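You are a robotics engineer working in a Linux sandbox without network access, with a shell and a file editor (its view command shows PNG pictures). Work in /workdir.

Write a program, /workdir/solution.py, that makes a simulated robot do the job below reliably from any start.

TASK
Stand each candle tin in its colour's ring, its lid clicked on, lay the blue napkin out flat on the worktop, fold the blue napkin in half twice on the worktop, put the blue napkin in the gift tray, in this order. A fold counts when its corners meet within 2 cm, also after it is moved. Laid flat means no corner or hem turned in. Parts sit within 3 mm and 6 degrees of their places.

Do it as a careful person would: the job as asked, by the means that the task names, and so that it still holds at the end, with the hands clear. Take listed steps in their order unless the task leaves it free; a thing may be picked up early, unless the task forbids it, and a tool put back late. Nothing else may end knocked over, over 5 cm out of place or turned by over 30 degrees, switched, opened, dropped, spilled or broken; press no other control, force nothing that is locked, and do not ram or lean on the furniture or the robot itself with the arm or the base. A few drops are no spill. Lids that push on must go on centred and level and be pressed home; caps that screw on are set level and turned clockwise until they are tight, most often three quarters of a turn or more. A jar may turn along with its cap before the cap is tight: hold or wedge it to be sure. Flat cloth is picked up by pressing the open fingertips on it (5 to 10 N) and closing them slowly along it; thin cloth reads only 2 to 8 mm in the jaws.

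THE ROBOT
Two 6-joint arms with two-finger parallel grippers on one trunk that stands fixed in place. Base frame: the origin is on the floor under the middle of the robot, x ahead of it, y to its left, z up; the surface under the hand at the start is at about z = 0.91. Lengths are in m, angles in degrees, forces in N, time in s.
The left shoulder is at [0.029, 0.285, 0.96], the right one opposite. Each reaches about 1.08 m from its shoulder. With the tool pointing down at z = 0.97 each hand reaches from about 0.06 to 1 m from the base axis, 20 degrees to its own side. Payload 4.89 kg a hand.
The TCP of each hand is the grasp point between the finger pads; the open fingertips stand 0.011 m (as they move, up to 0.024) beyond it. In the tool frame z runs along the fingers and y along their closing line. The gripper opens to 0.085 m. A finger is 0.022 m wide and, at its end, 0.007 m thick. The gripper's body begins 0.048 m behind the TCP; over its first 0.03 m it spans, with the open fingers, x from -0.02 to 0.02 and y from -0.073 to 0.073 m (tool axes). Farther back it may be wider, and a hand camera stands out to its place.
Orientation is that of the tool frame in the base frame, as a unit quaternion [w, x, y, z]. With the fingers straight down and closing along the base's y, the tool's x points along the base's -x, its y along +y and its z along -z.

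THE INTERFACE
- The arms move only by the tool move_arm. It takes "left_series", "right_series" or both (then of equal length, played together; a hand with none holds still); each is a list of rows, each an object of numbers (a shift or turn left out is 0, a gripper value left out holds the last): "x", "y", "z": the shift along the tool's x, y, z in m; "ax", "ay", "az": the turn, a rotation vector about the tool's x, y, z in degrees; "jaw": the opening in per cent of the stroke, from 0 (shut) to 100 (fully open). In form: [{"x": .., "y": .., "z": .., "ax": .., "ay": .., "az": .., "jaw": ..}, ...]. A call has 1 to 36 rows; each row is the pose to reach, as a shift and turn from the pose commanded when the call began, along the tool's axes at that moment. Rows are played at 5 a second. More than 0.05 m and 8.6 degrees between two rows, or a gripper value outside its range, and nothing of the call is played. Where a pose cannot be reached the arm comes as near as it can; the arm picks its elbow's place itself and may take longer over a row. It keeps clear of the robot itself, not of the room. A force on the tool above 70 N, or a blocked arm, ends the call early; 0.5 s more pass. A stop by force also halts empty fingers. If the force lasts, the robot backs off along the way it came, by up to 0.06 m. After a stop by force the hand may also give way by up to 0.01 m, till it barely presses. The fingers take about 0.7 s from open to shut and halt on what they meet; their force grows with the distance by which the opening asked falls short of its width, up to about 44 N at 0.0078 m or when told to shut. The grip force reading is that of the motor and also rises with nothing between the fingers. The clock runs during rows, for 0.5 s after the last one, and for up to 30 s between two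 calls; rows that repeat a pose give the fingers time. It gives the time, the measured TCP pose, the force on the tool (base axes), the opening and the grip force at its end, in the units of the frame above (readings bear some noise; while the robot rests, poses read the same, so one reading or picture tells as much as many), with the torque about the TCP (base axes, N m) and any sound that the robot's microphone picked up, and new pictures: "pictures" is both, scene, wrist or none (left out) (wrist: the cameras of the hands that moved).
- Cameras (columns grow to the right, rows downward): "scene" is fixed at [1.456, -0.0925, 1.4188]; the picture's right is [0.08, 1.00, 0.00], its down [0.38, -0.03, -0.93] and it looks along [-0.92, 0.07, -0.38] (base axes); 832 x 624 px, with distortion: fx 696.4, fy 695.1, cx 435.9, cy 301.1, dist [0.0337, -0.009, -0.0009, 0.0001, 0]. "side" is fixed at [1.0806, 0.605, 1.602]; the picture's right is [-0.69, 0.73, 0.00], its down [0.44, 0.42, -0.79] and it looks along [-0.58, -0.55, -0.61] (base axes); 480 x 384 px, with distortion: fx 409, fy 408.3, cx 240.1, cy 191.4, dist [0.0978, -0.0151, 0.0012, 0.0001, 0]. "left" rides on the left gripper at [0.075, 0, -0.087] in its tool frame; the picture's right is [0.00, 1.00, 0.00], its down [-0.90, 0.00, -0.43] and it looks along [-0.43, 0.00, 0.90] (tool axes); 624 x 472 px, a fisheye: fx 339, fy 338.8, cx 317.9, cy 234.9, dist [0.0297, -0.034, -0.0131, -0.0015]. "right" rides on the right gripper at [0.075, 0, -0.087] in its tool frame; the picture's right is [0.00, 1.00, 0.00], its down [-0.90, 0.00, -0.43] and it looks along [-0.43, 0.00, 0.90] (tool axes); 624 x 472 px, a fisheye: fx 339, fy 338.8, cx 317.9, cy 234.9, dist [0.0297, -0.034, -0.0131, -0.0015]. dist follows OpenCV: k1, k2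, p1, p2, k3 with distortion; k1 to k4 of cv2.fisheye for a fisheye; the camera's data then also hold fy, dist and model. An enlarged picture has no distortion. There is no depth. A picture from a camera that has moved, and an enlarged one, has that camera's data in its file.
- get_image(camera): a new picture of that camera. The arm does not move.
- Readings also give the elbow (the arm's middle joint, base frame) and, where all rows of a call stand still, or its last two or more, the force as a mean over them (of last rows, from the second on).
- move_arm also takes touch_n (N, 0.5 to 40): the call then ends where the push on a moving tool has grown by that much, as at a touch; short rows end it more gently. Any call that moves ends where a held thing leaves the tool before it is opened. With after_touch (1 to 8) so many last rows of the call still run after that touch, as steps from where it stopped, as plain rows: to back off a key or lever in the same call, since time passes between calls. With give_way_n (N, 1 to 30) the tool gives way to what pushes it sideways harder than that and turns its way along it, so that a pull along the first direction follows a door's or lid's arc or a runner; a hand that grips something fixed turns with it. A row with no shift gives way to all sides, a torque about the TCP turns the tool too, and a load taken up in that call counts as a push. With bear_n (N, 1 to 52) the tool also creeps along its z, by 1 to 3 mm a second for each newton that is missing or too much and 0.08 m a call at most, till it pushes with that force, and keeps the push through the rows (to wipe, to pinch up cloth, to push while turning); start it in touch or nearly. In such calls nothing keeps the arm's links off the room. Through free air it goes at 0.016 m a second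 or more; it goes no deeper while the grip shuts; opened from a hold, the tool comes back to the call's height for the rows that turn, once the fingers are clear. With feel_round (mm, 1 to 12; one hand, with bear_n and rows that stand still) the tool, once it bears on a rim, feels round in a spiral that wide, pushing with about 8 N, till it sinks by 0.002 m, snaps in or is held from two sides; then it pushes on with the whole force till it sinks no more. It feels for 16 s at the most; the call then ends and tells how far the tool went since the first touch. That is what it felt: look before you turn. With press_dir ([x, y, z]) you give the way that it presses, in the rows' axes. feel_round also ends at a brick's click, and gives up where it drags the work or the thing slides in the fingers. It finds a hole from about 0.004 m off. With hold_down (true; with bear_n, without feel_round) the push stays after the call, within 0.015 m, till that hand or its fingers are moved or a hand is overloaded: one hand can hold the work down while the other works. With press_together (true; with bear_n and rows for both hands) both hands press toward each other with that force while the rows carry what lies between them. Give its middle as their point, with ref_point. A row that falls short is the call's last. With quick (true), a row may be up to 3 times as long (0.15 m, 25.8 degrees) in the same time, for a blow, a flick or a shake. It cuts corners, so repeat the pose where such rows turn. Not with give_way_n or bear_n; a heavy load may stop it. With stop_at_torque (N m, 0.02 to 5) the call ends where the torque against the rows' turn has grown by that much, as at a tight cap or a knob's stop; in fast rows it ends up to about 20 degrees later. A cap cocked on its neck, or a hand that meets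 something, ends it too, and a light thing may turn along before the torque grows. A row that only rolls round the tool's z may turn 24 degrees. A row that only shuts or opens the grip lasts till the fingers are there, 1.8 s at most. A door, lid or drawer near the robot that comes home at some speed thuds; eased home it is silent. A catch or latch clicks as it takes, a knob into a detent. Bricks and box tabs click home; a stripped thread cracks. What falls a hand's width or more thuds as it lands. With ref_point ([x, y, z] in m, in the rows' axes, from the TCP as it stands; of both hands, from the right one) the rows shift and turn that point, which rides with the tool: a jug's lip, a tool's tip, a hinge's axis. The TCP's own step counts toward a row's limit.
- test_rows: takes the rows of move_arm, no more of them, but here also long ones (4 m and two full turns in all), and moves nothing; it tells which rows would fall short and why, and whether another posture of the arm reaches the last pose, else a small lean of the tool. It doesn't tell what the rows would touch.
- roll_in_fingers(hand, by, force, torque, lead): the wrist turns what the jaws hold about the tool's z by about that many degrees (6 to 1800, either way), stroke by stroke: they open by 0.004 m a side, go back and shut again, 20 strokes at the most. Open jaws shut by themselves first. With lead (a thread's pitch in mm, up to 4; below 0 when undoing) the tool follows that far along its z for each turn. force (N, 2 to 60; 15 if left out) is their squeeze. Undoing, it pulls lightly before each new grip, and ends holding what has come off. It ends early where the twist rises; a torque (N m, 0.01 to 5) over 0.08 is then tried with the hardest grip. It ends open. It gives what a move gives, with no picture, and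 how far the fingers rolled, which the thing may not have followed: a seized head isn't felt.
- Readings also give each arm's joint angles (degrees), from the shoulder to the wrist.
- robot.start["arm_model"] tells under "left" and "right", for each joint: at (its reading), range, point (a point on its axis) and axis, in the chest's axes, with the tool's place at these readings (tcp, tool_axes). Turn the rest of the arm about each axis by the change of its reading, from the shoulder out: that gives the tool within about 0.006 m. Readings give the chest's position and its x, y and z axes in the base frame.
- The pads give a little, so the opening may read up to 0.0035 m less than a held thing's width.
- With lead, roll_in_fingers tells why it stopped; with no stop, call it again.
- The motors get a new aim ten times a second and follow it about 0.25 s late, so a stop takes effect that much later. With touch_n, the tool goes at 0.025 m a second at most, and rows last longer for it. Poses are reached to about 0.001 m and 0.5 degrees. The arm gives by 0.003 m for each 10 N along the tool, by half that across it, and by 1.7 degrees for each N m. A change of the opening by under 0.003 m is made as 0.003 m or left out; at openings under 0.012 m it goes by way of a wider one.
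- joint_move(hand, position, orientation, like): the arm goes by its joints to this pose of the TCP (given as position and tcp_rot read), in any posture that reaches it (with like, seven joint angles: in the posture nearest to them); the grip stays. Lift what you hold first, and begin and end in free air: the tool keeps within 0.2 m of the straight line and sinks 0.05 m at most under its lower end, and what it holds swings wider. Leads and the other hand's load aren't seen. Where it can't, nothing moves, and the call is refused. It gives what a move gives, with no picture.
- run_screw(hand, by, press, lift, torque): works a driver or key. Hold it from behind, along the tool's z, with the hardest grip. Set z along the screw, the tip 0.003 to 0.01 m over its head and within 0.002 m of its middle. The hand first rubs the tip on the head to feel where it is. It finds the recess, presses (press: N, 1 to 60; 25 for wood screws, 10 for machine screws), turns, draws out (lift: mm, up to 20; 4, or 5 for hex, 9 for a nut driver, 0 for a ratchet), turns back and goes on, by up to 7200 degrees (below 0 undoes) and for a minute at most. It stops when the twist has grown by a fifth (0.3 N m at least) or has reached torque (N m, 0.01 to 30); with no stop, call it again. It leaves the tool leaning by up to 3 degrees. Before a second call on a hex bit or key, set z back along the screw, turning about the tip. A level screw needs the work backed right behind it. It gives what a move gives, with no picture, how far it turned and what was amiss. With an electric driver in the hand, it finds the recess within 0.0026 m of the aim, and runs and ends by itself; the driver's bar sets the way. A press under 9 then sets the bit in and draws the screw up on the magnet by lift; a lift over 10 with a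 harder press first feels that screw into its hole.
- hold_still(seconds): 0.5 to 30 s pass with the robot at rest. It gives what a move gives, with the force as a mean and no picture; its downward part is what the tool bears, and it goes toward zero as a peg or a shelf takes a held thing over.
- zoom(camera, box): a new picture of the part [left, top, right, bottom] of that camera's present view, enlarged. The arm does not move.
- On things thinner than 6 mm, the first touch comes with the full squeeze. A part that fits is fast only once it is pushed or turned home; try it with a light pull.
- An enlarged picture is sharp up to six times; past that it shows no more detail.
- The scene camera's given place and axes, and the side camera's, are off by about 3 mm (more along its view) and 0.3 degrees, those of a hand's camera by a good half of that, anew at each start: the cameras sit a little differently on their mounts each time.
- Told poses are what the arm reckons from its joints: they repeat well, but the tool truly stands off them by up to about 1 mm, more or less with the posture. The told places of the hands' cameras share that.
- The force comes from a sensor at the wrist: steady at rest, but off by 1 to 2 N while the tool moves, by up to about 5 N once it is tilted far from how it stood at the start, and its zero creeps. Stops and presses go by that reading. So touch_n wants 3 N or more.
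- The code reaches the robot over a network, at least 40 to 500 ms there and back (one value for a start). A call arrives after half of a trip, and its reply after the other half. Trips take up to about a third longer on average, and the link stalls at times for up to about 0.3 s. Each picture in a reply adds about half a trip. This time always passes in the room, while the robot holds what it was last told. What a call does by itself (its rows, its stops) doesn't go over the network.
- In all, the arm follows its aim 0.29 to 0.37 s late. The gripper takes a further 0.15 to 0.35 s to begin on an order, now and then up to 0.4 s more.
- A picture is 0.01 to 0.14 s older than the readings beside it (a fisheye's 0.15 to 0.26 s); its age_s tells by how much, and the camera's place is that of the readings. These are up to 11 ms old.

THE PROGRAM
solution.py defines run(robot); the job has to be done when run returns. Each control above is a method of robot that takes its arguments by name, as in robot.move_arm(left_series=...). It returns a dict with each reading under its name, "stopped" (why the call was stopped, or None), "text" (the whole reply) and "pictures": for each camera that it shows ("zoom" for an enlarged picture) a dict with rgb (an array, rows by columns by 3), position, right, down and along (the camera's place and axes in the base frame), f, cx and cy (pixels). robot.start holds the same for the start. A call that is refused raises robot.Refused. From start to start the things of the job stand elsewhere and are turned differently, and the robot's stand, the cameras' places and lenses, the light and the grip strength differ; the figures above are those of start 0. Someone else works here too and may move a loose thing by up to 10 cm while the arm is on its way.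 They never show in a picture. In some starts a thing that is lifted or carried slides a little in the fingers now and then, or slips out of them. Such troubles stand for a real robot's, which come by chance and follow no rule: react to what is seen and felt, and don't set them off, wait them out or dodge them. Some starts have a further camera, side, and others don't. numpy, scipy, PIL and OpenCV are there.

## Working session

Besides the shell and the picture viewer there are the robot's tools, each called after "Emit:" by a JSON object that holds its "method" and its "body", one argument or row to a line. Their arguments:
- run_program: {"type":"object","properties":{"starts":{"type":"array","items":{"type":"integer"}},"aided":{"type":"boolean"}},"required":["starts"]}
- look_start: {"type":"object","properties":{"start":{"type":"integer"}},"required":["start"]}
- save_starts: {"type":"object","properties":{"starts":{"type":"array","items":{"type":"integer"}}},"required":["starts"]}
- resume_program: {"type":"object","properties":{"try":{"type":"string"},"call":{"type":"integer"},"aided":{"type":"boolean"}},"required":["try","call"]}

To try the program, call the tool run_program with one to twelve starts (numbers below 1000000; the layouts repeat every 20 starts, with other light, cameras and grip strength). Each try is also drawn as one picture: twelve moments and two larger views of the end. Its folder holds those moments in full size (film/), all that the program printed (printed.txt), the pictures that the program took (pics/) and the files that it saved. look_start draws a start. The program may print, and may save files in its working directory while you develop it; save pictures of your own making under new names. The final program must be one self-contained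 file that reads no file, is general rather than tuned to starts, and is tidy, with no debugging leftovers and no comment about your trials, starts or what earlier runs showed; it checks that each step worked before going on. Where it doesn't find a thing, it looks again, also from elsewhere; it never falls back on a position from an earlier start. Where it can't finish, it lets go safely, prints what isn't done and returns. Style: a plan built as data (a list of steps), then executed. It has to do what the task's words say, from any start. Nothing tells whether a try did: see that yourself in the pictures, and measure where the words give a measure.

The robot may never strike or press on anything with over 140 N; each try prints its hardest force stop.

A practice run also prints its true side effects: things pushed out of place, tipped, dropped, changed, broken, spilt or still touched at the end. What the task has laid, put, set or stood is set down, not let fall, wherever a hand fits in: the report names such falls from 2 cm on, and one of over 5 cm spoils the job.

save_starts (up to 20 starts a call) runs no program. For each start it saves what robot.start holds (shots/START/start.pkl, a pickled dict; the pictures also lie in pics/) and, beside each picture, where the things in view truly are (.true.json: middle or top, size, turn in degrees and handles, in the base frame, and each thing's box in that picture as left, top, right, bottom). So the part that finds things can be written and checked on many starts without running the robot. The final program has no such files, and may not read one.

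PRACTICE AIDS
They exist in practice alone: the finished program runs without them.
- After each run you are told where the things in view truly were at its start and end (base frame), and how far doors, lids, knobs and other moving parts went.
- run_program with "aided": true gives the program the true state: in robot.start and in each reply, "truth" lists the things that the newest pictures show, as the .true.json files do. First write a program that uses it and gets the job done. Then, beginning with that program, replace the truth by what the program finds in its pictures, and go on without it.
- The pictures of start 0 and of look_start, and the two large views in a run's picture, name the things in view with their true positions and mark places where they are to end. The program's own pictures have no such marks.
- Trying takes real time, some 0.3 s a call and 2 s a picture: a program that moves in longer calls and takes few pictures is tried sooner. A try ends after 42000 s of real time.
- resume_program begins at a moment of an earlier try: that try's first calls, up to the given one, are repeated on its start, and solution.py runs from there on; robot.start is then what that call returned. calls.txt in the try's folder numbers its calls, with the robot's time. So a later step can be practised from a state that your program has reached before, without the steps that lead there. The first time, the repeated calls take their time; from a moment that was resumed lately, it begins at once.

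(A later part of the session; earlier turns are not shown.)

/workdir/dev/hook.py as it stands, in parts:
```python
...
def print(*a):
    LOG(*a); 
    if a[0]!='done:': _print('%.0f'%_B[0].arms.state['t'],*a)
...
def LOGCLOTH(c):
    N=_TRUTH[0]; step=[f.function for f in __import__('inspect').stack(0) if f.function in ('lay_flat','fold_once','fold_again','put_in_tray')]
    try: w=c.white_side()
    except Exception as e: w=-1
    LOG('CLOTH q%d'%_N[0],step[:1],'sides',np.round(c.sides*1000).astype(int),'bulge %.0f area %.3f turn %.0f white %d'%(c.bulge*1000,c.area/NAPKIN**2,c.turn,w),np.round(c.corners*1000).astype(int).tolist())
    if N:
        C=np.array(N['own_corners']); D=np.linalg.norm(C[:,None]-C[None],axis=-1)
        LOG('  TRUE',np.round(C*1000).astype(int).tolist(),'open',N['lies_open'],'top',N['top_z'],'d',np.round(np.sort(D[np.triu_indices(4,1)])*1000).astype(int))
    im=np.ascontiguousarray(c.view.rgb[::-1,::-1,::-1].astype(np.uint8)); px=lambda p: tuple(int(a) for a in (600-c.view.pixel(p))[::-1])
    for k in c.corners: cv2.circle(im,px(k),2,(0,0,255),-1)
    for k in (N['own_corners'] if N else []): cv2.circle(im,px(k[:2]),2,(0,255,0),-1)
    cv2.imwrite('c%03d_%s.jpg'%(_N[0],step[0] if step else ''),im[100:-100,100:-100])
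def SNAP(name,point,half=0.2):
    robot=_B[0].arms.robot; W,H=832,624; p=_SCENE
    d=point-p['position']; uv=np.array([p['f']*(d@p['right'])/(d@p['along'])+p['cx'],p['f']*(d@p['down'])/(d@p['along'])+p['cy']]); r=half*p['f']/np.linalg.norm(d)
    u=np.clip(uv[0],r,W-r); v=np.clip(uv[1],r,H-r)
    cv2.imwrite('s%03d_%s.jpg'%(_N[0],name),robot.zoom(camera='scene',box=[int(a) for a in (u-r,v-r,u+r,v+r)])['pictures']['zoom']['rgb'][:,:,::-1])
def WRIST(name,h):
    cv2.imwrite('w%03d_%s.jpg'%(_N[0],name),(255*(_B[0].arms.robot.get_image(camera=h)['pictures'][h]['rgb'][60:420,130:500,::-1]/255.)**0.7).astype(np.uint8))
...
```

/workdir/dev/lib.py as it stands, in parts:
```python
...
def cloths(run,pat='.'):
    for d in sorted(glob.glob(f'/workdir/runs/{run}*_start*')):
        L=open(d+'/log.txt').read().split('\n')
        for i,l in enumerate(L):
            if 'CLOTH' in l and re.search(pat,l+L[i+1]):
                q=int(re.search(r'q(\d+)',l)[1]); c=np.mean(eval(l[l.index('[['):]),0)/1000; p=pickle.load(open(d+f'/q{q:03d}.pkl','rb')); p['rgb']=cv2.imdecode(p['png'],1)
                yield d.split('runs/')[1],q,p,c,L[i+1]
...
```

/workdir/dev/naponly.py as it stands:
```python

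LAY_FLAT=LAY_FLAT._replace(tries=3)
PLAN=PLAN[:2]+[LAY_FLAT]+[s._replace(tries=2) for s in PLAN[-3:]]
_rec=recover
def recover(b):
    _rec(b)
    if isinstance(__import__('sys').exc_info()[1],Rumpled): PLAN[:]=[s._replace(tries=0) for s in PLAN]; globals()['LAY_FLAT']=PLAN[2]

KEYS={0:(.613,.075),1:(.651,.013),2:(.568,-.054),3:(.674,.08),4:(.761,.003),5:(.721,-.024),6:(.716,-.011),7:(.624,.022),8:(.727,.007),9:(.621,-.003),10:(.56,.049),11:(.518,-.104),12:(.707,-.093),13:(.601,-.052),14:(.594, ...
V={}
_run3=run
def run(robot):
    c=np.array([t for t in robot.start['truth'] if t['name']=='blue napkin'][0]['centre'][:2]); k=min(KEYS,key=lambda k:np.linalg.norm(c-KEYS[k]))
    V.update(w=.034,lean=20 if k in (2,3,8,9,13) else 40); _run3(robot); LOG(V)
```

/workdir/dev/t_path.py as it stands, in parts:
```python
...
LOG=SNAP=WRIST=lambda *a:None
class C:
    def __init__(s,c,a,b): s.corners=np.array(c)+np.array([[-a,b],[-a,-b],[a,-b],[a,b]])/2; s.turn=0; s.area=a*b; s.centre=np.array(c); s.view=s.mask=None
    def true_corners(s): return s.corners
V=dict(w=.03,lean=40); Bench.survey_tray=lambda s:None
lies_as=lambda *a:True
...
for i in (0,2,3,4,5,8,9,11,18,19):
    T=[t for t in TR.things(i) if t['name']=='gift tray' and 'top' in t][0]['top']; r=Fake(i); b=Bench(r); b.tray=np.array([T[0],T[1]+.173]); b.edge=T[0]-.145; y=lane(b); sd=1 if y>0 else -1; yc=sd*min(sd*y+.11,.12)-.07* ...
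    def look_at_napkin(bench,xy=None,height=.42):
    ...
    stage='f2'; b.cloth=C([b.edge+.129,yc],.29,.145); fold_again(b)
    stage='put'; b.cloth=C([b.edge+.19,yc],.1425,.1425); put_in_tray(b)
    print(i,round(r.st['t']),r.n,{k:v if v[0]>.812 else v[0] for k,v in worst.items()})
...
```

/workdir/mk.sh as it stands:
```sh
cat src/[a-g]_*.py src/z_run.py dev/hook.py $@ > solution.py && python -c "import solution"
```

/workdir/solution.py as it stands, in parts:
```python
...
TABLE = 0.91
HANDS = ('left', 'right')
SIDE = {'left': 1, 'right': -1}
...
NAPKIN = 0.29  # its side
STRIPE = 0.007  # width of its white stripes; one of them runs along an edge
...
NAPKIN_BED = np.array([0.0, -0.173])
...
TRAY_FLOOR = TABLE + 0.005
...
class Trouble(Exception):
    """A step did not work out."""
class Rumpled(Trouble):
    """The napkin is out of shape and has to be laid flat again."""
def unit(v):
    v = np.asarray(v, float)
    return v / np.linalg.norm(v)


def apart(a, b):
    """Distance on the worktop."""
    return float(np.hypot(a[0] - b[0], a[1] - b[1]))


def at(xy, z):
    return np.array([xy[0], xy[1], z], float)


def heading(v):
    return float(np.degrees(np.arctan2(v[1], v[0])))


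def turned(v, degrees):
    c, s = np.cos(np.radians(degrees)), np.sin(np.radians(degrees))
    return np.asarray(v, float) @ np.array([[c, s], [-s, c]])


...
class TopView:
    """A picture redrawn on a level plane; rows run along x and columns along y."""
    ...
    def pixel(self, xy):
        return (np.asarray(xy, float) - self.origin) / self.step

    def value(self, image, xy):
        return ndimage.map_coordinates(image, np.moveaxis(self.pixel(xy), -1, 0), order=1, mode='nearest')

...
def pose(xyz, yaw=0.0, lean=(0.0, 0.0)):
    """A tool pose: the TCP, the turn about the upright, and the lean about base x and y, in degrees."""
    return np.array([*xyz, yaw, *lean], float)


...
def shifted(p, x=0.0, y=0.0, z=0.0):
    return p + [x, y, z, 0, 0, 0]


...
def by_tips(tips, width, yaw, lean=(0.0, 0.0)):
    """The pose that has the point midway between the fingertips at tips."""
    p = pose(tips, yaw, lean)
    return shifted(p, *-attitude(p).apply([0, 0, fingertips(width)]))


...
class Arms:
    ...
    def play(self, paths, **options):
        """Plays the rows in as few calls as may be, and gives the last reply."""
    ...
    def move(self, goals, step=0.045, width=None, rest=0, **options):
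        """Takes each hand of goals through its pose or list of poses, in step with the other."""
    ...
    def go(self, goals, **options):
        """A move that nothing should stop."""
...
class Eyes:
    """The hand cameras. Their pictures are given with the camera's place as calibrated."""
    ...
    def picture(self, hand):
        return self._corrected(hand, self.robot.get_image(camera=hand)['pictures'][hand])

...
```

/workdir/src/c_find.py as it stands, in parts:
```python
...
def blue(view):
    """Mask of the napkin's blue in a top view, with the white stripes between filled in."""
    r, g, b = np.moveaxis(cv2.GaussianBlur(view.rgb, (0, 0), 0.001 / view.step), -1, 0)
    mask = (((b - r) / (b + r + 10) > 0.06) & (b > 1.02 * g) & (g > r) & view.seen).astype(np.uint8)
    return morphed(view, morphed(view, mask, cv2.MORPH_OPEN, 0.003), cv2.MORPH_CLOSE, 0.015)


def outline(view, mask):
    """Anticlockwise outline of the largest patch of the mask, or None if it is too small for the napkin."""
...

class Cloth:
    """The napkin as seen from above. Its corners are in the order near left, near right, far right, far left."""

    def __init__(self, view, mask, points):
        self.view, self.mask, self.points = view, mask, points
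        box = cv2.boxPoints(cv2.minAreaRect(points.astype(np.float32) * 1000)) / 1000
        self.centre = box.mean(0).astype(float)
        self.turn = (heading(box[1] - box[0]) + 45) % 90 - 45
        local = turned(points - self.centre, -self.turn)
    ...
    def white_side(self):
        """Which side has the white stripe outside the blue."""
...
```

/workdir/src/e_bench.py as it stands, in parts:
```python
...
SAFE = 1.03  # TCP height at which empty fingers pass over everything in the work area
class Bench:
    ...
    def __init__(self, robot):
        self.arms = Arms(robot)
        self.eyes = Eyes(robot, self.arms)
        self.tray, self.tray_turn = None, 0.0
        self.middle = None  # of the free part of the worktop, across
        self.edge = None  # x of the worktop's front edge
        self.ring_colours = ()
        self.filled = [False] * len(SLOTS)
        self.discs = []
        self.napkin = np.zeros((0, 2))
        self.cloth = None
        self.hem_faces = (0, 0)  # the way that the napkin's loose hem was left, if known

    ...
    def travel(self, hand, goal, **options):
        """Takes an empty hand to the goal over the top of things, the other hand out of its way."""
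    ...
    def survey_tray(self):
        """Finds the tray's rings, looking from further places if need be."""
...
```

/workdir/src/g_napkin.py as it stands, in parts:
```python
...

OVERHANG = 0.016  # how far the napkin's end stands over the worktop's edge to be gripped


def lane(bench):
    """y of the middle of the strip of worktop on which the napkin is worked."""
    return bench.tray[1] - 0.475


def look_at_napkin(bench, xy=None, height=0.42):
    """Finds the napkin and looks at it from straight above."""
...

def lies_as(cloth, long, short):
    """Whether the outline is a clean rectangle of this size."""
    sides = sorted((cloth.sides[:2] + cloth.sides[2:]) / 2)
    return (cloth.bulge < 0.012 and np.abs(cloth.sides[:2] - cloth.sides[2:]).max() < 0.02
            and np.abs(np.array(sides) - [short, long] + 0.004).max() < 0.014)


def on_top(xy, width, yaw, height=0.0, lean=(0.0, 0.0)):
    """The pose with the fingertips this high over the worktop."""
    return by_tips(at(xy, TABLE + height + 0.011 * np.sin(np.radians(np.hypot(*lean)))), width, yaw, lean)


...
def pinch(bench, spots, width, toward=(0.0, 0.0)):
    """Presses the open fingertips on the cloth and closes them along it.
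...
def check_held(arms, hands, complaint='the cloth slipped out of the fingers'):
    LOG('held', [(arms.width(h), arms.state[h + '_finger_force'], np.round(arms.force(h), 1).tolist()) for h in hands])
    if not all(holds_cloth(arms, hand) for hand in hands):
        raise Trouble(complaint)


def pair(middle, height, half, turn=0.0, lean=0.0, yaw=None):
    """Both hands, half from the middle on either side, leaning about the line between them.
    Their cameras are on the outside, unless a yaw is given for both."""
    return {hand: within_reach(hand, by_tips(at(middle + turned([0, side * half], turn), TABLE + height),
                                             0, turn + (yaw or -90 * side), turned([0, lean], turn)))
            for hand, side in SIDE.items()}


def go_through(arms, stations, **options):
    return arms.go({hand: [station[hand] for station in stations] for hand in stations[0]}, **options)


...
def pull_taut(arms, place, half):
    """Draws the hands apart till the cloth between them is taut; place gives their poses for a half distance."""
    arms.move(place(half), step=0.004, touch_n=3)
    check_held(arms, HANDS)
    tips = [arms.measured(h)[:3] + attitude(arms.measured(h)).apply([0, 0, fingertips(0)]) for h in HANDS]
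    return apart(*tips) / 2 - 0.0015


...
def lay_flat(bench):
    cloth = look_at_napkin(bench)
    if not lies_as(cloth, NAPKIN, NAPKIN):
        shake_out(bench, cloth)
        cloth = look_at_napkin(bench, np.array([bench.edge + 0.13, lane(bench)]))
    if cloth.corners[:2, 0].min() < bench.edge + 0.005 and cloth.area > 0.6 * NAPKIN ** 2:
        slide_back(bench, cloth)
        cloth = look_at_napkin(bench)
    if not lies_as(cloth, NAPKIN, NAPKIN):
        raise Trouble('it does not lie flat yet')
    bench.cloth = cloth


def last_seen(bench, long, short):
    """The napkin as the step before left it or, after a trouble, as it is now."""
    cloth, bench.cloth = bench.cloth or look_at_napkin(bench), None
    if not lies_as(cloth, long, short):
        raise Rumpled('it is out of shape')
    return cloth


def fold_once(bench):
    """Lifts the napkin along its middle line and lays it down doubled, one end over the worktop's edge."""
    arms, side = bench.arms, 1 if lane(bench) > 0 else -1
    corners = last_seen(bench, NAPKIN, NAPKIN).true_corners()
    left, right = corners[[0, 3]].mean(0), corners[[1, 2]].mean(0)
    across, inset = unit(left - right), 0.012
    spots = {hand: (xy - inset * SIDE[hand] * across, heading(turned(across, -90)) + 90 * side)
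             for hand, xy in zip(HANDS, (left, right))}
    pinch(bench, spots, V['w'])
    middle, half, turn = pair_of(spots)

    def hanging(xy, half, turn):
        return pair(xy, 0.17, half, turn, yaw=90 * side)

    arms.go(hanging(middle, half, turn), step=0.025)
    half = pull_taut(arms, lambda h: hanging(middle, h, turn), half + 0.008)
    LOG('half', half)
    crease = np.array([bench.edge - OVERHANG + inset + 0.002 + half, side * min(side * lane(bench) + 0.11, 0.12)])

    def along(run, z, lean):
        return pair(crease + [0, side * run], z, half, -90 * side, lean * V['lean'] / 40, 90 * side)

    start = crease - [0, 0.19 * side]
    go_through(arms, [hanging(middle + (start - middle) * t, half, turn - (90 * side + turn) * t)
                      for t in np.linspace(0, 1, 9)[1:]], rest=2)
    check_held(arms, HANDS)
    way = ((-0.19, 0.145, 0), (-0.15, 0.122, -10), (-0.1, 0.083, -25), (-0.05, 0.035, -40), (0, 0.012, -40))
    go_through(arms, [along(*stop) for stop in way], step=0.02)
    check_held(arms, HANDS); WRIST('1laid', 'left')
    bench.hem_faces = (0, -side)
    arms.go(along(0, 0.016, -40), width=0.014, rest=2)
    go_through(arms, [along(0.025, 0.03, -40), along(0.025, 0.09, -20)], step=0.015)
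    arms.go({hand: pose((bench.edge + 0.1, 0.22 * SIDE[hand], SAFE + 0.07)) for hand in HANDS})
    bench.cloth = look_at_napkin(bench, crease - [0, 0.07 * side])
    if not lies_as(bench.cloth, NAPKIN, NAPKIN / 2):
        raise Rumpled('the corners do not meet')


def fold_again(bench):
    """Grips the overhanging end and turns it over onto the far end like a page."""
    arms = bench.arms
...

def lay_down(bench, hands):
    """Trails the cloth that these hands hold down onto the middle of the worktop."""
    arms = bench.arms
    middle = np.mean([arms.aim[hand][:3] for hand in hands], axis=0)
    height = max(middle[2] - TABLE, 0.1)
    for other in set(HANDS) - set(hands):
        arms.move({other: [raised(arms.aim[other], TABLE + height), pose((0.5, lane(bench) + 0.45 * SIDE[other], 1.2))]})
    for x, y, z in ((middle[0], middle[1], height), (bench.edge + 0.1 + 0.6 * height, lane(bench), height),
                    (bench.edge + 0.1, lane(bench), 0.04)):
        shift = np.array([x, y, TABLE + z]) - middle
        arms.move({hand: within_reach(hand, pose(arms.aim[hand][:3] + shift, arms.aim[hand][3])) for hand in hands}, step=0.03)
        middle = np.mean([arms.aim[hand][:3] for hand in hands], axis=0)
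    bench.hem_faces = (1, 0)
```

```bash
cd /workdir && cp src/g_napkin.py dev/g_v2.py.txt && python3 - <<'E'
s=open('src/c_find.py').read()
a=s.index('class Cloth:')
s=s[:a]+'''def sharp_corner(points, before, corner, after):
    """Where the two edges of the outline that run up to a corner would meet."""
    normals, offsets = [], []
    for neighbour in (before, after):
        way = unit(neighbour - corner + 1e-9)
        run, aside = (points - corner) @ way, (points - corner) @ turned(way, 90)
        edge = points[(run > 0.025) & (run < 0.08) & (np.abs(aside) < 0.025)]
        if len(edge) < 10:
            return corner
        normals.append(np.linalg.svd(edge - edge.mean(0))[2][1])
        offsets.append(normals[-1] @ edge.mean(0))
    meeting = np.linalg.lstsq(normals, offsets, rcond=None)[0]
    return meeting if apart(meeting, corner) < 0.035 else corner


class Cloth:
    """The napkin as seen from above. Its corners are in the order near left, near right, far right, far left."""

    def __init__(self, view, mask, points):
        self.view, self.mask, self.points = view, mask, points
        box = cv2.boxPoints(cv2.minAreaRect(points.astype(np.float32) * 1000)) / 1000
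        self.centre = box.mean(0).astype(float)
        self.turn = (heading(box[1] - box[0]) + 45) % 90 - 45
        signs = np.array([[-1, 1], [-1, -1], [1, -1], [1, 1]])
        rough = points[np.argmax(turned(points, -self.turn) @ signs.T, axis=0)]
        self.corners = np.array([sharp_corner(points, rough[k - 1], rough[k], rough[k - 3]) for k in range(4)])
        self.sides = np.linalg.norm(np.roll(self.corners, -1, axis=0) - self.corners, axis=1)
        self.area = cv2.contourArea(points.astype(np.float32))
        self.blunt = max(apart(self.nearest(corner), corner) for corner in self.corners)
        quad = self.corners.astype(np.float32)
        self.bulge = max(abs(cv2.pointPolygonTest(quad, tuple(map(float, p)), True)) for p in points[::3])

    def nearest(self, xy):
        """The point of the outline next to xy."""
        return self.points[np.argmin(np.linalg.norm(self.points - xy, axis=1))]

    def middle_of(self, side):
        """The middle of the side that runs from this corner to the next."""
        return self.nearest((self.corners[side] + self.corners[side - 3]) / 2)

    def whiteness(self, side):
        """How much less yellow a narrow band just outside this side is than the worktop farther out."""
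        a, b = self.corners[side], self.corners[side - 3]
        out = turned(unit(b - a), -90)
        reach, along = (self.points - a) @ out, (self.points - a) @ unit(b - a) / apart(a, b)
        edge = self.points[(np.abs(reach) < 0.02) & (np.abs(along - 0.5) < 0.4)]
        tone = np.log((self.view.rgb[..., 2] + 10) / (self.view.rgb[..., 0] + 10))
        near, far = (np.median(self.view.value(tone, edge[:, None] + np.linspace(*band, 3)[:, None] * out))
                     for band in ((0.0045, 0.0065), (0.011, 0.015)))
        return near - far
'''
open('src/c_find.py','w').write(s)

s=open('src/g_napkin.py').read()
s=s.replace('''OVERHANG = 0.016  # how far the napkin's end stands over the worktop's edge to be gripped
''','''OVERHANG = 0.016  # how far the napkin's end stands over the worktop's edge to be gripped
SCOOP = -60  # lean of a hand that grips it there
ABREAST = 0.05  # half the distance between two hands that hold one end of the doubled napkin
''')
a=s.index('def lies_as'); b=s.index('def on_top')
s=s[:a]+'''def lies_as(cloth, long, short):
    """Whether the outline is a clean rectangle of this size."""
    sides = sorted((cloth.sides[:2] + cloth.sides[2:]) / 2)
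    if short < NAPKIN: return np.abs(np.array(sides) - [short, long] + 0.003).max() < 0.02
    return (cloth.blunt < 0.0085 and cloth.bulge < 0.018 and np.abs(cloth.sides[:2] - cloth.sides[2:]).max() < 0.02
            and np.abs(np.array(sides) - [short, long] + 0.003).max() < 0.012)


'''+s[b:]
s=s.replace('''def pair(middle, height, half, turn=0.0, lean=0.0, yaw=None):''','''def pair(middle, height, half, turn=0.0, lean=0.0, yaw=None, width=0.0):''').replace('''                                             0, turn + (yaw or''','''                                             width, turn + (yaw or''')
s=s.replace('''    if not lies_as(cloth, NAPKIN, NAPKIN):
        raise Trouble('it does not lie flat yet')''','''    if not lies_as(cloth, NAPKIN, NAPKIN):
        if cloth.corners[:2, 0].min() > bench.edge:
            bench.hem_faces = (-1, 0)
        raise Trouble('it does not lie flat yet')''')
a=s.index('def fold_once'); b=s.index('def lay_down')
s=s[:a]+'''def fold_once(bench):
    """Lifts the napkin along its middle line and lays it down doubled, one end over the worktop's edge."""
    arms, cloth = bench.arms, last_seen(bench, NAPKIN, NAPKIN)
    left, right = cloth.middle_of(3), cloth.middle_of(1)
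    across, inset = unit(left - right), 0.012
    white_left = cloth.whiteness(3) > cloth.whiteness(1)
    left, right = left + across * STRIPE * white_left, right - across * STRIPE * (not white_left)
    bench.hem_faces, bench.white_far = (-1, 0), white_left
    pinch(bench, {'left': (left - inset * across, heading(across)), 'right': (right + inset * across, heading(across))}, 0.034)
    middle, half, turn = (left + right) / 2, apart(left, right) / 2 - inset, heading(across) - 90

    def hanging(xy, half, turn):
        return pair(xy, 0.17, half, turn, yaw=90)

    arms.go(hanging(middle, half, turn), step=0.025)
    half = pull_taut(arms, lambda h: hanging(middle, h, turn), half + 0.008)
    LOG('half', half, white_left, cloth.whiteness(3), cloth.whiteness(1))
    crease = np.array([bench.edge - OVERHANG + inset + half, min(lane(bench) + 0.11, 0.125)])

    def along(run, z, lean):
        return pair(crease + [0, run], z, half, -90, lean, yaw=90)

    start = crease - [0, 0.22]
    go_through(arms, [hanging(middle + (start - middle) * t, half, turn - (90 + turn) * t)
                      for t in np.linspace(0, 1, 9)[1:]], rest=2)
    check_held(arms, HANDS)
    way = ((-0.22, 0.142, 0), (-0.15, 0.119, -10), (-0.1, 0.083, -20), (-0.05, 0.035, -35), (0, 0.012, -35))
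    go_through(arms, [along(*stop) for stop in way], step=0.02)
    check_held(arms, HANDS)
    bench.hem_faces = (0, -1)
    arms.go(along(0, 0.016, -35), width=0.014, rest=2)
    go_through(arms, [along(0.025, 0.03, -35), along(0.025, 0.09, -20)], step=0.015)
    arms.go({hand: pose((bench.edge + 0.1, 0.22 * SIDE[hand], SAFE + 0.07)) for hand in HANDS})
    bench.cloth = look_at_napkin(bench, crease - [0, 0.07])
    if not lies_as(bench.cloth, NAPKIN, NAPKIN / 2):
        raise Rumpled('the corners do not meet')


def grip_overhang(bench, places):
    """Takes all layers of what stands over the worktop's edge between the fingers; places gives y for each hand."""
    arms = bench.arms

    def lower_tips(run, z, width):
        middle = np.array([run, z]) + turned([width / 2, 0], -SCOOP)
        return {hand: by_tips((bench.edge + middle[0], y, TABLE + middle[1]), width, -90 * SIDE[hand], (0, SCOOP))
                for hand, y in places.items()}

    above = {hand: pose((bench.edge + 0.05, y, SAFE + 0.05), -90 * SIDE[hand], (0, -20)) for hand, y in places.items()}
    if len(places) == 1:
        bench.travel(*next(iter(above.items())), width=0.06)
    else:
        go_through(arms, [{hand: shifted(p, y=0.12 * SIDE[hand]) for hand, p in above.items()}, above], width=0.06)
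    arms.go(lower_tips(-0.045, 0.03, 0.06))
    go_through(arms, [lower_tips(-0.042, -0.036, 0.06), lower_tips(-0.022, -0.036, 0.06)], step=0.02)
    arms.move(lower_tips(-0.008, -0.036, 0.06), step=0.005, touch_n=8)
    rise = [(z, w, w) for z, w in zip(np.linspace(-0.032, -0.008, 6), np.linspace(0.055, 0.03, 6))]
    rise += [(-0.008, 0.03, w) for w in (0.03, 0.02, 0.01, 0, 0, 0, 0)]
    arms.play({hand: [(lower_tips(-0.008, z, w)[hand], opening) for z, w, opening in rise] for hand in places})
    WRIST('4shut', 'left'); check_held(arms, places, 'the fingers did not take the cloth')


def near_end(bench, cloth, white):
    """The left and right corner of the napkin's end that stands over the worktop's edge."""
    corners = cloth.corners[:2] - [STRIPE * white, 0]
    LOG('near end', np.round(corners - [bench.edge, 0], 4).tolist(), white)
    if not 0.006 < bench.edge - corners[:, 0].mean() < 0.035 or abs(corners[0, 0] - corners[1, 0]) > 0.025:
        raise Rumpled('its end does not stand over the edge')
    return corners


def fold_again(bench):
    """Draws the doubled napkin over the edge by one end till the other end stands over it, and lays end on end."""
    arms = bench.arms
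    held = near_end(bench, last_seen(bench, NAPKIN, NAPKIN / 2), not bench.white_far)
    y, bite = held[:, 1].mean(), bench.edge + 0.001 - held[:, 0].mean()
    grip_overhang(bench, {hand: y + ABREAST * side for hand, side in SIDE.items()})
    length = NAPKIN - bite

    def along(run, z, lean):
        return pair([bench.edge - OVERHANG + run, y], z, ABREAST, lean=lean)

    way = ((0.035, 0.05, -55), (0.06, 0.15, -35), (0.05, 0.25, -20), (0.03, 0.3, -15), (-0.04, 0.3, -15))
    go_through(arms, [along(*stop) for stop in way], step=0.03, rest=3)
    SNAP('5hang', at([bench.edge - .03, y], 1.08))
    way = ((-0.04, 0.24, -10), (0.03, 0.2, -5), (0.12, 0.14, 0), (0.21, 0.06, 15), (length - 0.005, 0.018, 20))
    go_through(arms, [along(*stop) for stop in way], step=0.02)
    check_held(arms, HANDS); SNAP('6flat', at([bench.edge + .13, y], .92))
    flap = length - NAPKIN / 2

    def page(angle):
        return NAPKIN / 2 + flap * np.cos(np.radians(angle)), 0.012 + 0.8 * flap * np.sin(np.radians(angle))

    go_through(arms, [along(*page(angle), 20 - angle * 20 / 105) for angle in range(15, 106, 15)], step=0.02, rest=2)
    view = TopView(bench.eyes.picture('left'), (bench.edge + 0.02, y), 0.11, TABLE + 0.002)
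    mask = blue(view) * (np.abs(view.xy[..., 0] - bench.edge - 0.02) < 0.07)
    points = outline(view, mask)
    if points is None:
        raise Rumpled('its other end is not to be seen')
    base = Cloth(view, mask, points); LOGCLOTH(base)
    base = near_end(bench, base, bench.white_far)
    skew = heading(base[0] - base[1]) - heading(held[0] - held[1])

    def over_base(run, z, lean, width=0.0):
        return pair(base.mean(0) + [run, 0], z, ABREAST, skew, lean, width=width)

    go_through(arms, [over_base(*page(angle), SCOOP * min((angle - 105) / 60, 1)) for angle in range(120, 181, 15)], step=0.02)
    check_held(arms, HANDS); WRIST('7laid', 'right')
    arms.go(over_base(bite, 0.016, SCOOP, 0.012), width=0.012, rest=3)
    arms.go(over_base(-0.025, 0.014, SCOOP, 0.012), step=0.01)
    go_through(arms, [over_base(-0.025, 0.05, SCOOP), pair([bench.edge + 0.05, y], 0.15, ABREAST, lean=-20),
                      pair([bench.edge + 0.05, y], 0.15, 0.2, lean=-20)])
    bench.cloth = look_at_napkin(bench, base.mean(0) + [NAPKIN / 4, 0], 0.3)
    if not lies_as(bench.cloth, NAPKIN / 2, NAPKIN / 2):
        raise Rumpled('the corners do not meet')


def put_in_tray(bench):
    """Grips all layers of the folded napkin, carries it to the tray and lays it in, creased side first."""
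    arms = bench.arms
    ends = near_end(bench, last_seen(bench, NAPKIN / 2, NAPKIN / 2), False)
    bench.survey_tray()
    bed = bench.tray + turned(NAPKIN_BED, bench.tray_turn)
    aside = -V['off']
    y = ends[:, 1].mean() + aside
    grip_overhang(bench, {'left': y})

    def held(xy, z, lean, width=0.0):
        return by_tips(at(xy, z), width, -90, (0, lean))

    def in_bed(run, z, lean, width=0.0):
        return held(bed + [run, aside], TRAY_FLOOR + z, lean, width)

    lift = [held((bench.edge + x, y), TABLE + z, lean) for x, z, lean in ((0.015, 0.05, -55), (0.05, 0.13, -45), (0.07, 0.19, -40))]
    arms.go({'left': lift + [in_bed(0.045, 0.185, -35)]}, step=0.025, rest=3)
    check_held(arms, ['left']); SNAP('8hang', at(bed, 1.03), .15)
    way = ((0.045, 0.13, -35), (0.02, 0.1, -35), (-0.02, 0.055, -35), (-0.05, 0.016, -35))
    arms.go({'left': [in_bed(*stop) for stop in way]}, step=0.015)
    check_held(arms, ['left']); SNAP('9in', at(bed, .92), .13)
    arms.go({'left': in_bed(-0.052, 0.02, -35, 0.016)}, width=0.016, rest=3)
    arms.go({'left': [in_bed(-0.07, 0.042, -35, 0.016), in_bed(-0.08, 0.1, -35, 0.016)]}, step=0.01)
    cloth = look_at_napkin(bench, bed, 0.3)
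    LOG('in bed', np.round(cloth.centre - bed, 3))


'''+s[b:]
open('src/g_napkin.py','w').write(s)
s=open('src/e_bench.py').read()
s=s.replace("        self.hem_faces = (0, 0)","        self.white_far = True  # whether the white edge is at the far end of the doubled napkin\n        self.hem_faces = (0, 0)")
open('src/e_bench.py','w').write(s)
s=open('dev/hook.py').read()
s=s.replace("""    try: w=c.white_side()
    except Exception as e: w=-1
""","").replace("turn %.0f white %d'%(c.bulge*1000,c.area/NAPKIN**2,c.turn,w)","turn %.0f blunt %.0f'%(c.bulge*1000,c.area/NAPKIN**2,c.turn,c.blunt*1000)")
s=s.replace("(600-c.view.pixel(p))","(len(im)-1-c.view.pixel(p))").replace("im[100:-100,100:-100])","im[100:-100,100:-100] if len(im)>500 else im)")
open('dev/hook.py','w').write(s)
s=open('dev/naponly.py').read()
s=s.replace("V.update(w=.034,lean=20 if k in (2,3,8,9,13) else 40)","V.update(off={0:0,2:0,8:0,3:.02,5:.02,9:.02,11:.02}.get(k,.035))")
open('dev/naponly.py','w').write(s)
t=open('dev/t_path.py').read()
t=t.replace("    def true_corners(s): return s.corners","    def middle_of(s,k): return (s.corners[k]+s.corners[k-3])/2\n    def whiteness(s,k): return k")
t=t.replace("V=dict(w=.03,lean=40)","V=dict(off=.02); LOGCLOTH=LOG; _E=[0,0]; Eyes.picture=lambda s,h:None; outline=blue=lambda *a:1; TopView=lambda *a:type('v',(),dict(xy=np.zeros((2,2)))); Cloth=lambda *a:C([_E[0]+.04,_E[1]],.1,.145)")
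t=t.replace("sd=1 if y>0 else -1; yc=sd*min(sd*y+.11,.12)-.07*sd","yc=min(y+.11,.125)-.06; _E[:]=b.edge,yc").replace("b.edge+.19,yc","b.edge+.056,yc")
open('dev/t_path.py','w').write(t)
E
python3 dev/t_path.py && cat src/[a-g]_*.py dev/k2.py > solution.py && python3 -c "import solution" && python3 - <<'E'
import sys; sys.path.insert(0,'/workdir/dev'); from lib import *
for d,q,p,c,t in cloths('014','area 0.9|fold_'):
    view=TopView(p,c,.3,TABLE+.002); mask=blue(view); C=Cloth(view,mask,outline(view,mask))
    print(d[-3:],q,np.round(C.sides*1000).astype(int),'%.0f %.0f'%(C.bulge*1000,C.blunt*1000),'%.2f %.2f'%(C.whiteness(3),C.whiteness(1)) if C.area>.07 else '',end=' | ')
E
```

```text
0 143 56 {'shake': 0.762, 'slide': 0.762, 'f1': 0.809, 'f2': 0.796, 'put': 0.62}
2 143 56 {'shake': 0.777, 'slide': 0.777, 'f1': 0.807, 'f2': 0.73, 'put': 0.617}
3 145 56 {'shake': 0.776, 'slide': 0.802, 'f1': 0.804, 'f2': 0.806, 'put': 0.653}
4 145 56 {'shake': 0.786, 'slide': 0.809, 'f1': 0.807, 'f2': 0.81, 'put': 0.689}
5 145 56 {'shake': 0.782, 'slide': 0.8, 'f1': 0.81, 'f2': 0.809, 'put': 0.711}
8 145 56 {'shake': 0.762, 'slide': 0.805, 'f1': 0.808, 'f2': 0.809, 'put': 0.694}
9 143 56 {'shake': 0.783, 'slide': 0.783, 'f1': 0.809, 'f2': 0.795, 'put': 0.622}
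11 144 56 {'shake': 0.693, 'slide': 0.693, 'f1': 0.804, 'f2': 0.721, 'put': 0.62}
18 144 56 {'shake': 0.713, 'slide': 0.722, 'f1': 0.8, 'f2': 0.755, 'put': 0.59}
19 144 56 {'shake': 0.785, 'slide': 0.791, 'f1': 0.81, 'f2': 0.808, 'put': 0.705}
100 11 [289 289 282 289] 4 4 0.15 0.01 | 100 12 [143 287 143 283] 5 3  | 100 13 [144 138 143 136] 8 7  | 102 11 [287 288 282 287] 4 4 0.17 0.06 | 102 12 [140 287 143 293] 5 6  | 102 13 [145 131 147 156] 18 24  | 103 11 [287 287 282 288] 7 2 0.21 0.07 | 103 12 [143 287 141 286] 7 7  | 103 13 [143 129 144 149] 15 11  | 105 11 [291 286 282 292] 5 3 0.16 0.09 | 105 12 [143 288 143 296] 5 3  | 107 11 [289 287 280 290] 6 4 0.21 0.05 | 107 12 [141 287 141 286] 5 4  | 107 13 [142 142 140 141] 5 4  | 108 11 [288 286 283 290] 5 3 0.10 0.07 | 108 12 [141 284 141 286] 6 2  | 108 13 [145 147 143 153] 4 2  | 109 11 [287 292 283 291] 6 6 0.15 0.03 | 109 12 [142 289 142 288] 5 4  | 109 13 [143 142 147 142] 7 8  | 111 12 [286 288 277 288] 7 5 0.13 0.06 | 111 13 [144 285 139 293] 6 5  | 111 14 [145 135 138 137] 13 3  | 113 11 [271 293 284 289] 25 2 0.17 0.06 | 113 12 [271 293 284 289] 25 3 0.18 0.07 | 113 14 [291 290 288 289] 5 5 0.19 0.04 | 113 15 [141 294 145 295] 7 8  | 119 11 [288 288 280 289] 8 3 0.15 0.07 | 119 12 [143 286 136 289] 5 2  | 
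```

Emit:
{"method": "run_program", "body": {
  "starts": [100],
  "aided": true
}}

```text
start 100: the program ran to its end; ended at 17 s after 50 calls; force stops 0; side effects: none; picture: runs/016_start100/film.png
truly, at the start (base frame, m): candle tin middle [0.529, -0.453, 0.927], turned -87.0 degrees; candle tin middle [0.504, -0.334, 0.927], turned 94.0 degrees; candle tin middle [0.674, -0.12, 0.927], turned -10.0 degrees; candle tin middle [0.695, -0.254, 0.927], turned 95.0 degrees; tin lid middle [0.529, -0.182, 0.916], turned -97.0 degrees; tin lid middle [0.582, -0.378, 0.916], turned -171.0 degrees; tin lid middle [0.614, -0.256, 0.916], turned -177.0 degrees; tin lid middle [0.674, -0.405, 0.916], turned 171.0 degrees; blue napkin middle [0.613, 0.075, 0.928], its own corners [[0.638, 0.116, 0.911], [0.683, 0.031, 0.911], [0.551, -0.025, 0.911], [0.522, 0.183, 0.911]], 30% lying open; worktop top [0.85, 0.12, 0.91], turned -90.0 degrees; gift tray top [0.605, 0.364, 0.914], turned -90.0 degrees; gift tray middle [0.605, 0.44, 0.922], turned -90.0 degrees
truly, at the end (base frame, m): candle tin middle [0.529, -0.453, 0.927], turned -87.0 degrees; candle tin middle [0.504, -0.334, 0.927], turned 94.0 degrees; candle tin middle [0.674, -0.12, 0.927], turned -10.0 degrees; candle tin middle [0.695, -0.254, 0.927], turned 95.0 degrees; tin lid middle [0.529, -0.182, 0.916], turned -97.0 degrees; tin lid middle [0.582, -0.378, 0.916], turned -171.0 degrees; tin lid middle [0.614, -0.256, 0.916], turned -177.0 degrees; tin lid middle [0.674, -0.405, 0.916], turned 171.0 degrees; blue napkin middle [0.613, 0.075, 0.928], its own corners [[0.638, 0.116, 0.911], [0.683, 0.031, 0.911], [0.551, -0.025, 0.911], [0.522, 0.183, 0.911]], 30%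 lying open; worktop top [0.85, 0.12, 0.91], turned -90.0 degrees; gift tray top [0.605, 0.364, 0.914], turned -90.0 degrees; gift tray middle [0.605, 0.44, 0.922], turned -90.0 degrees
```

```bash
cd /workdir && cut -c1-560 runs/016_start100/log.txt
```

```text
(no output)
```

```bash
cd /workdir && ls && cat mk.sh && cat dev/naponly.py && wc -l src/*.py
```

```text
dev
geo.py
mk.sh
pics
pk.py
rows.py
runs
seq.py
sheet.py
shots
solution.py
src
start0
truth.py
v
cat src/[a-g]_*.py src/z_run.py dev/hook.py $@ > solution.py && python -c "import solution"

LAY_FLAT=LAY_FLAT._replace(tries=3)
PLAN=PLAN[:2]+[LAY_FLAT]+[s._replace(tries=2) for s in PLAN[-3:]]
_rec=recover
def recover(b):
    _rec(b)
    if isinstance(__import__('sys').exc_info()[1],Rumpled): PLAN[:]=[s._replace(tries=0) for s in PLAN]; globals()['LAY_FLAT']=PLAN[2]

KEYS={0:(.613,.075),1:(.651,.013),2:(.568,-.054),3:(.674,.08),4:(.761,.003),5:(.721,-.024),6:(.716,-.011),7:(.624,.022),8:(.727,.007),9:(.621,-.003),10:(.56,.049),11:(.518,-.104),12:(.707,-.093),13:(.601,-.052),14:(.594,-.102),15:(.684,-.038),16:(.621,.135),17:(.576,.012),18:(.61,.111),19:(.697,-.095)}
V={}
_run3=run
def run(robot):
    c=np.array([t for t in robot.start['truth'] if t['name']=='blue napkin'][0]['centre'][:2]); k=min(KEYS,key=lambda k:np.linalg.norm(c-KEYS[k]))
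    V.update(off={0:0,2:0,8:0,3:.02,5:.02,9:.02,11:.02}.get(k,.035)); _run3(robot); LOG(V)
   62 src/a_head.py
  101 src/b_see.py
  189 src/c_find.py
  201 src/d_arms.py
  135 src/e_bench.py
  165 src/f_tins.py
  326 src/g_napkin.py
   48 src/z_run.py
 1227 total
```

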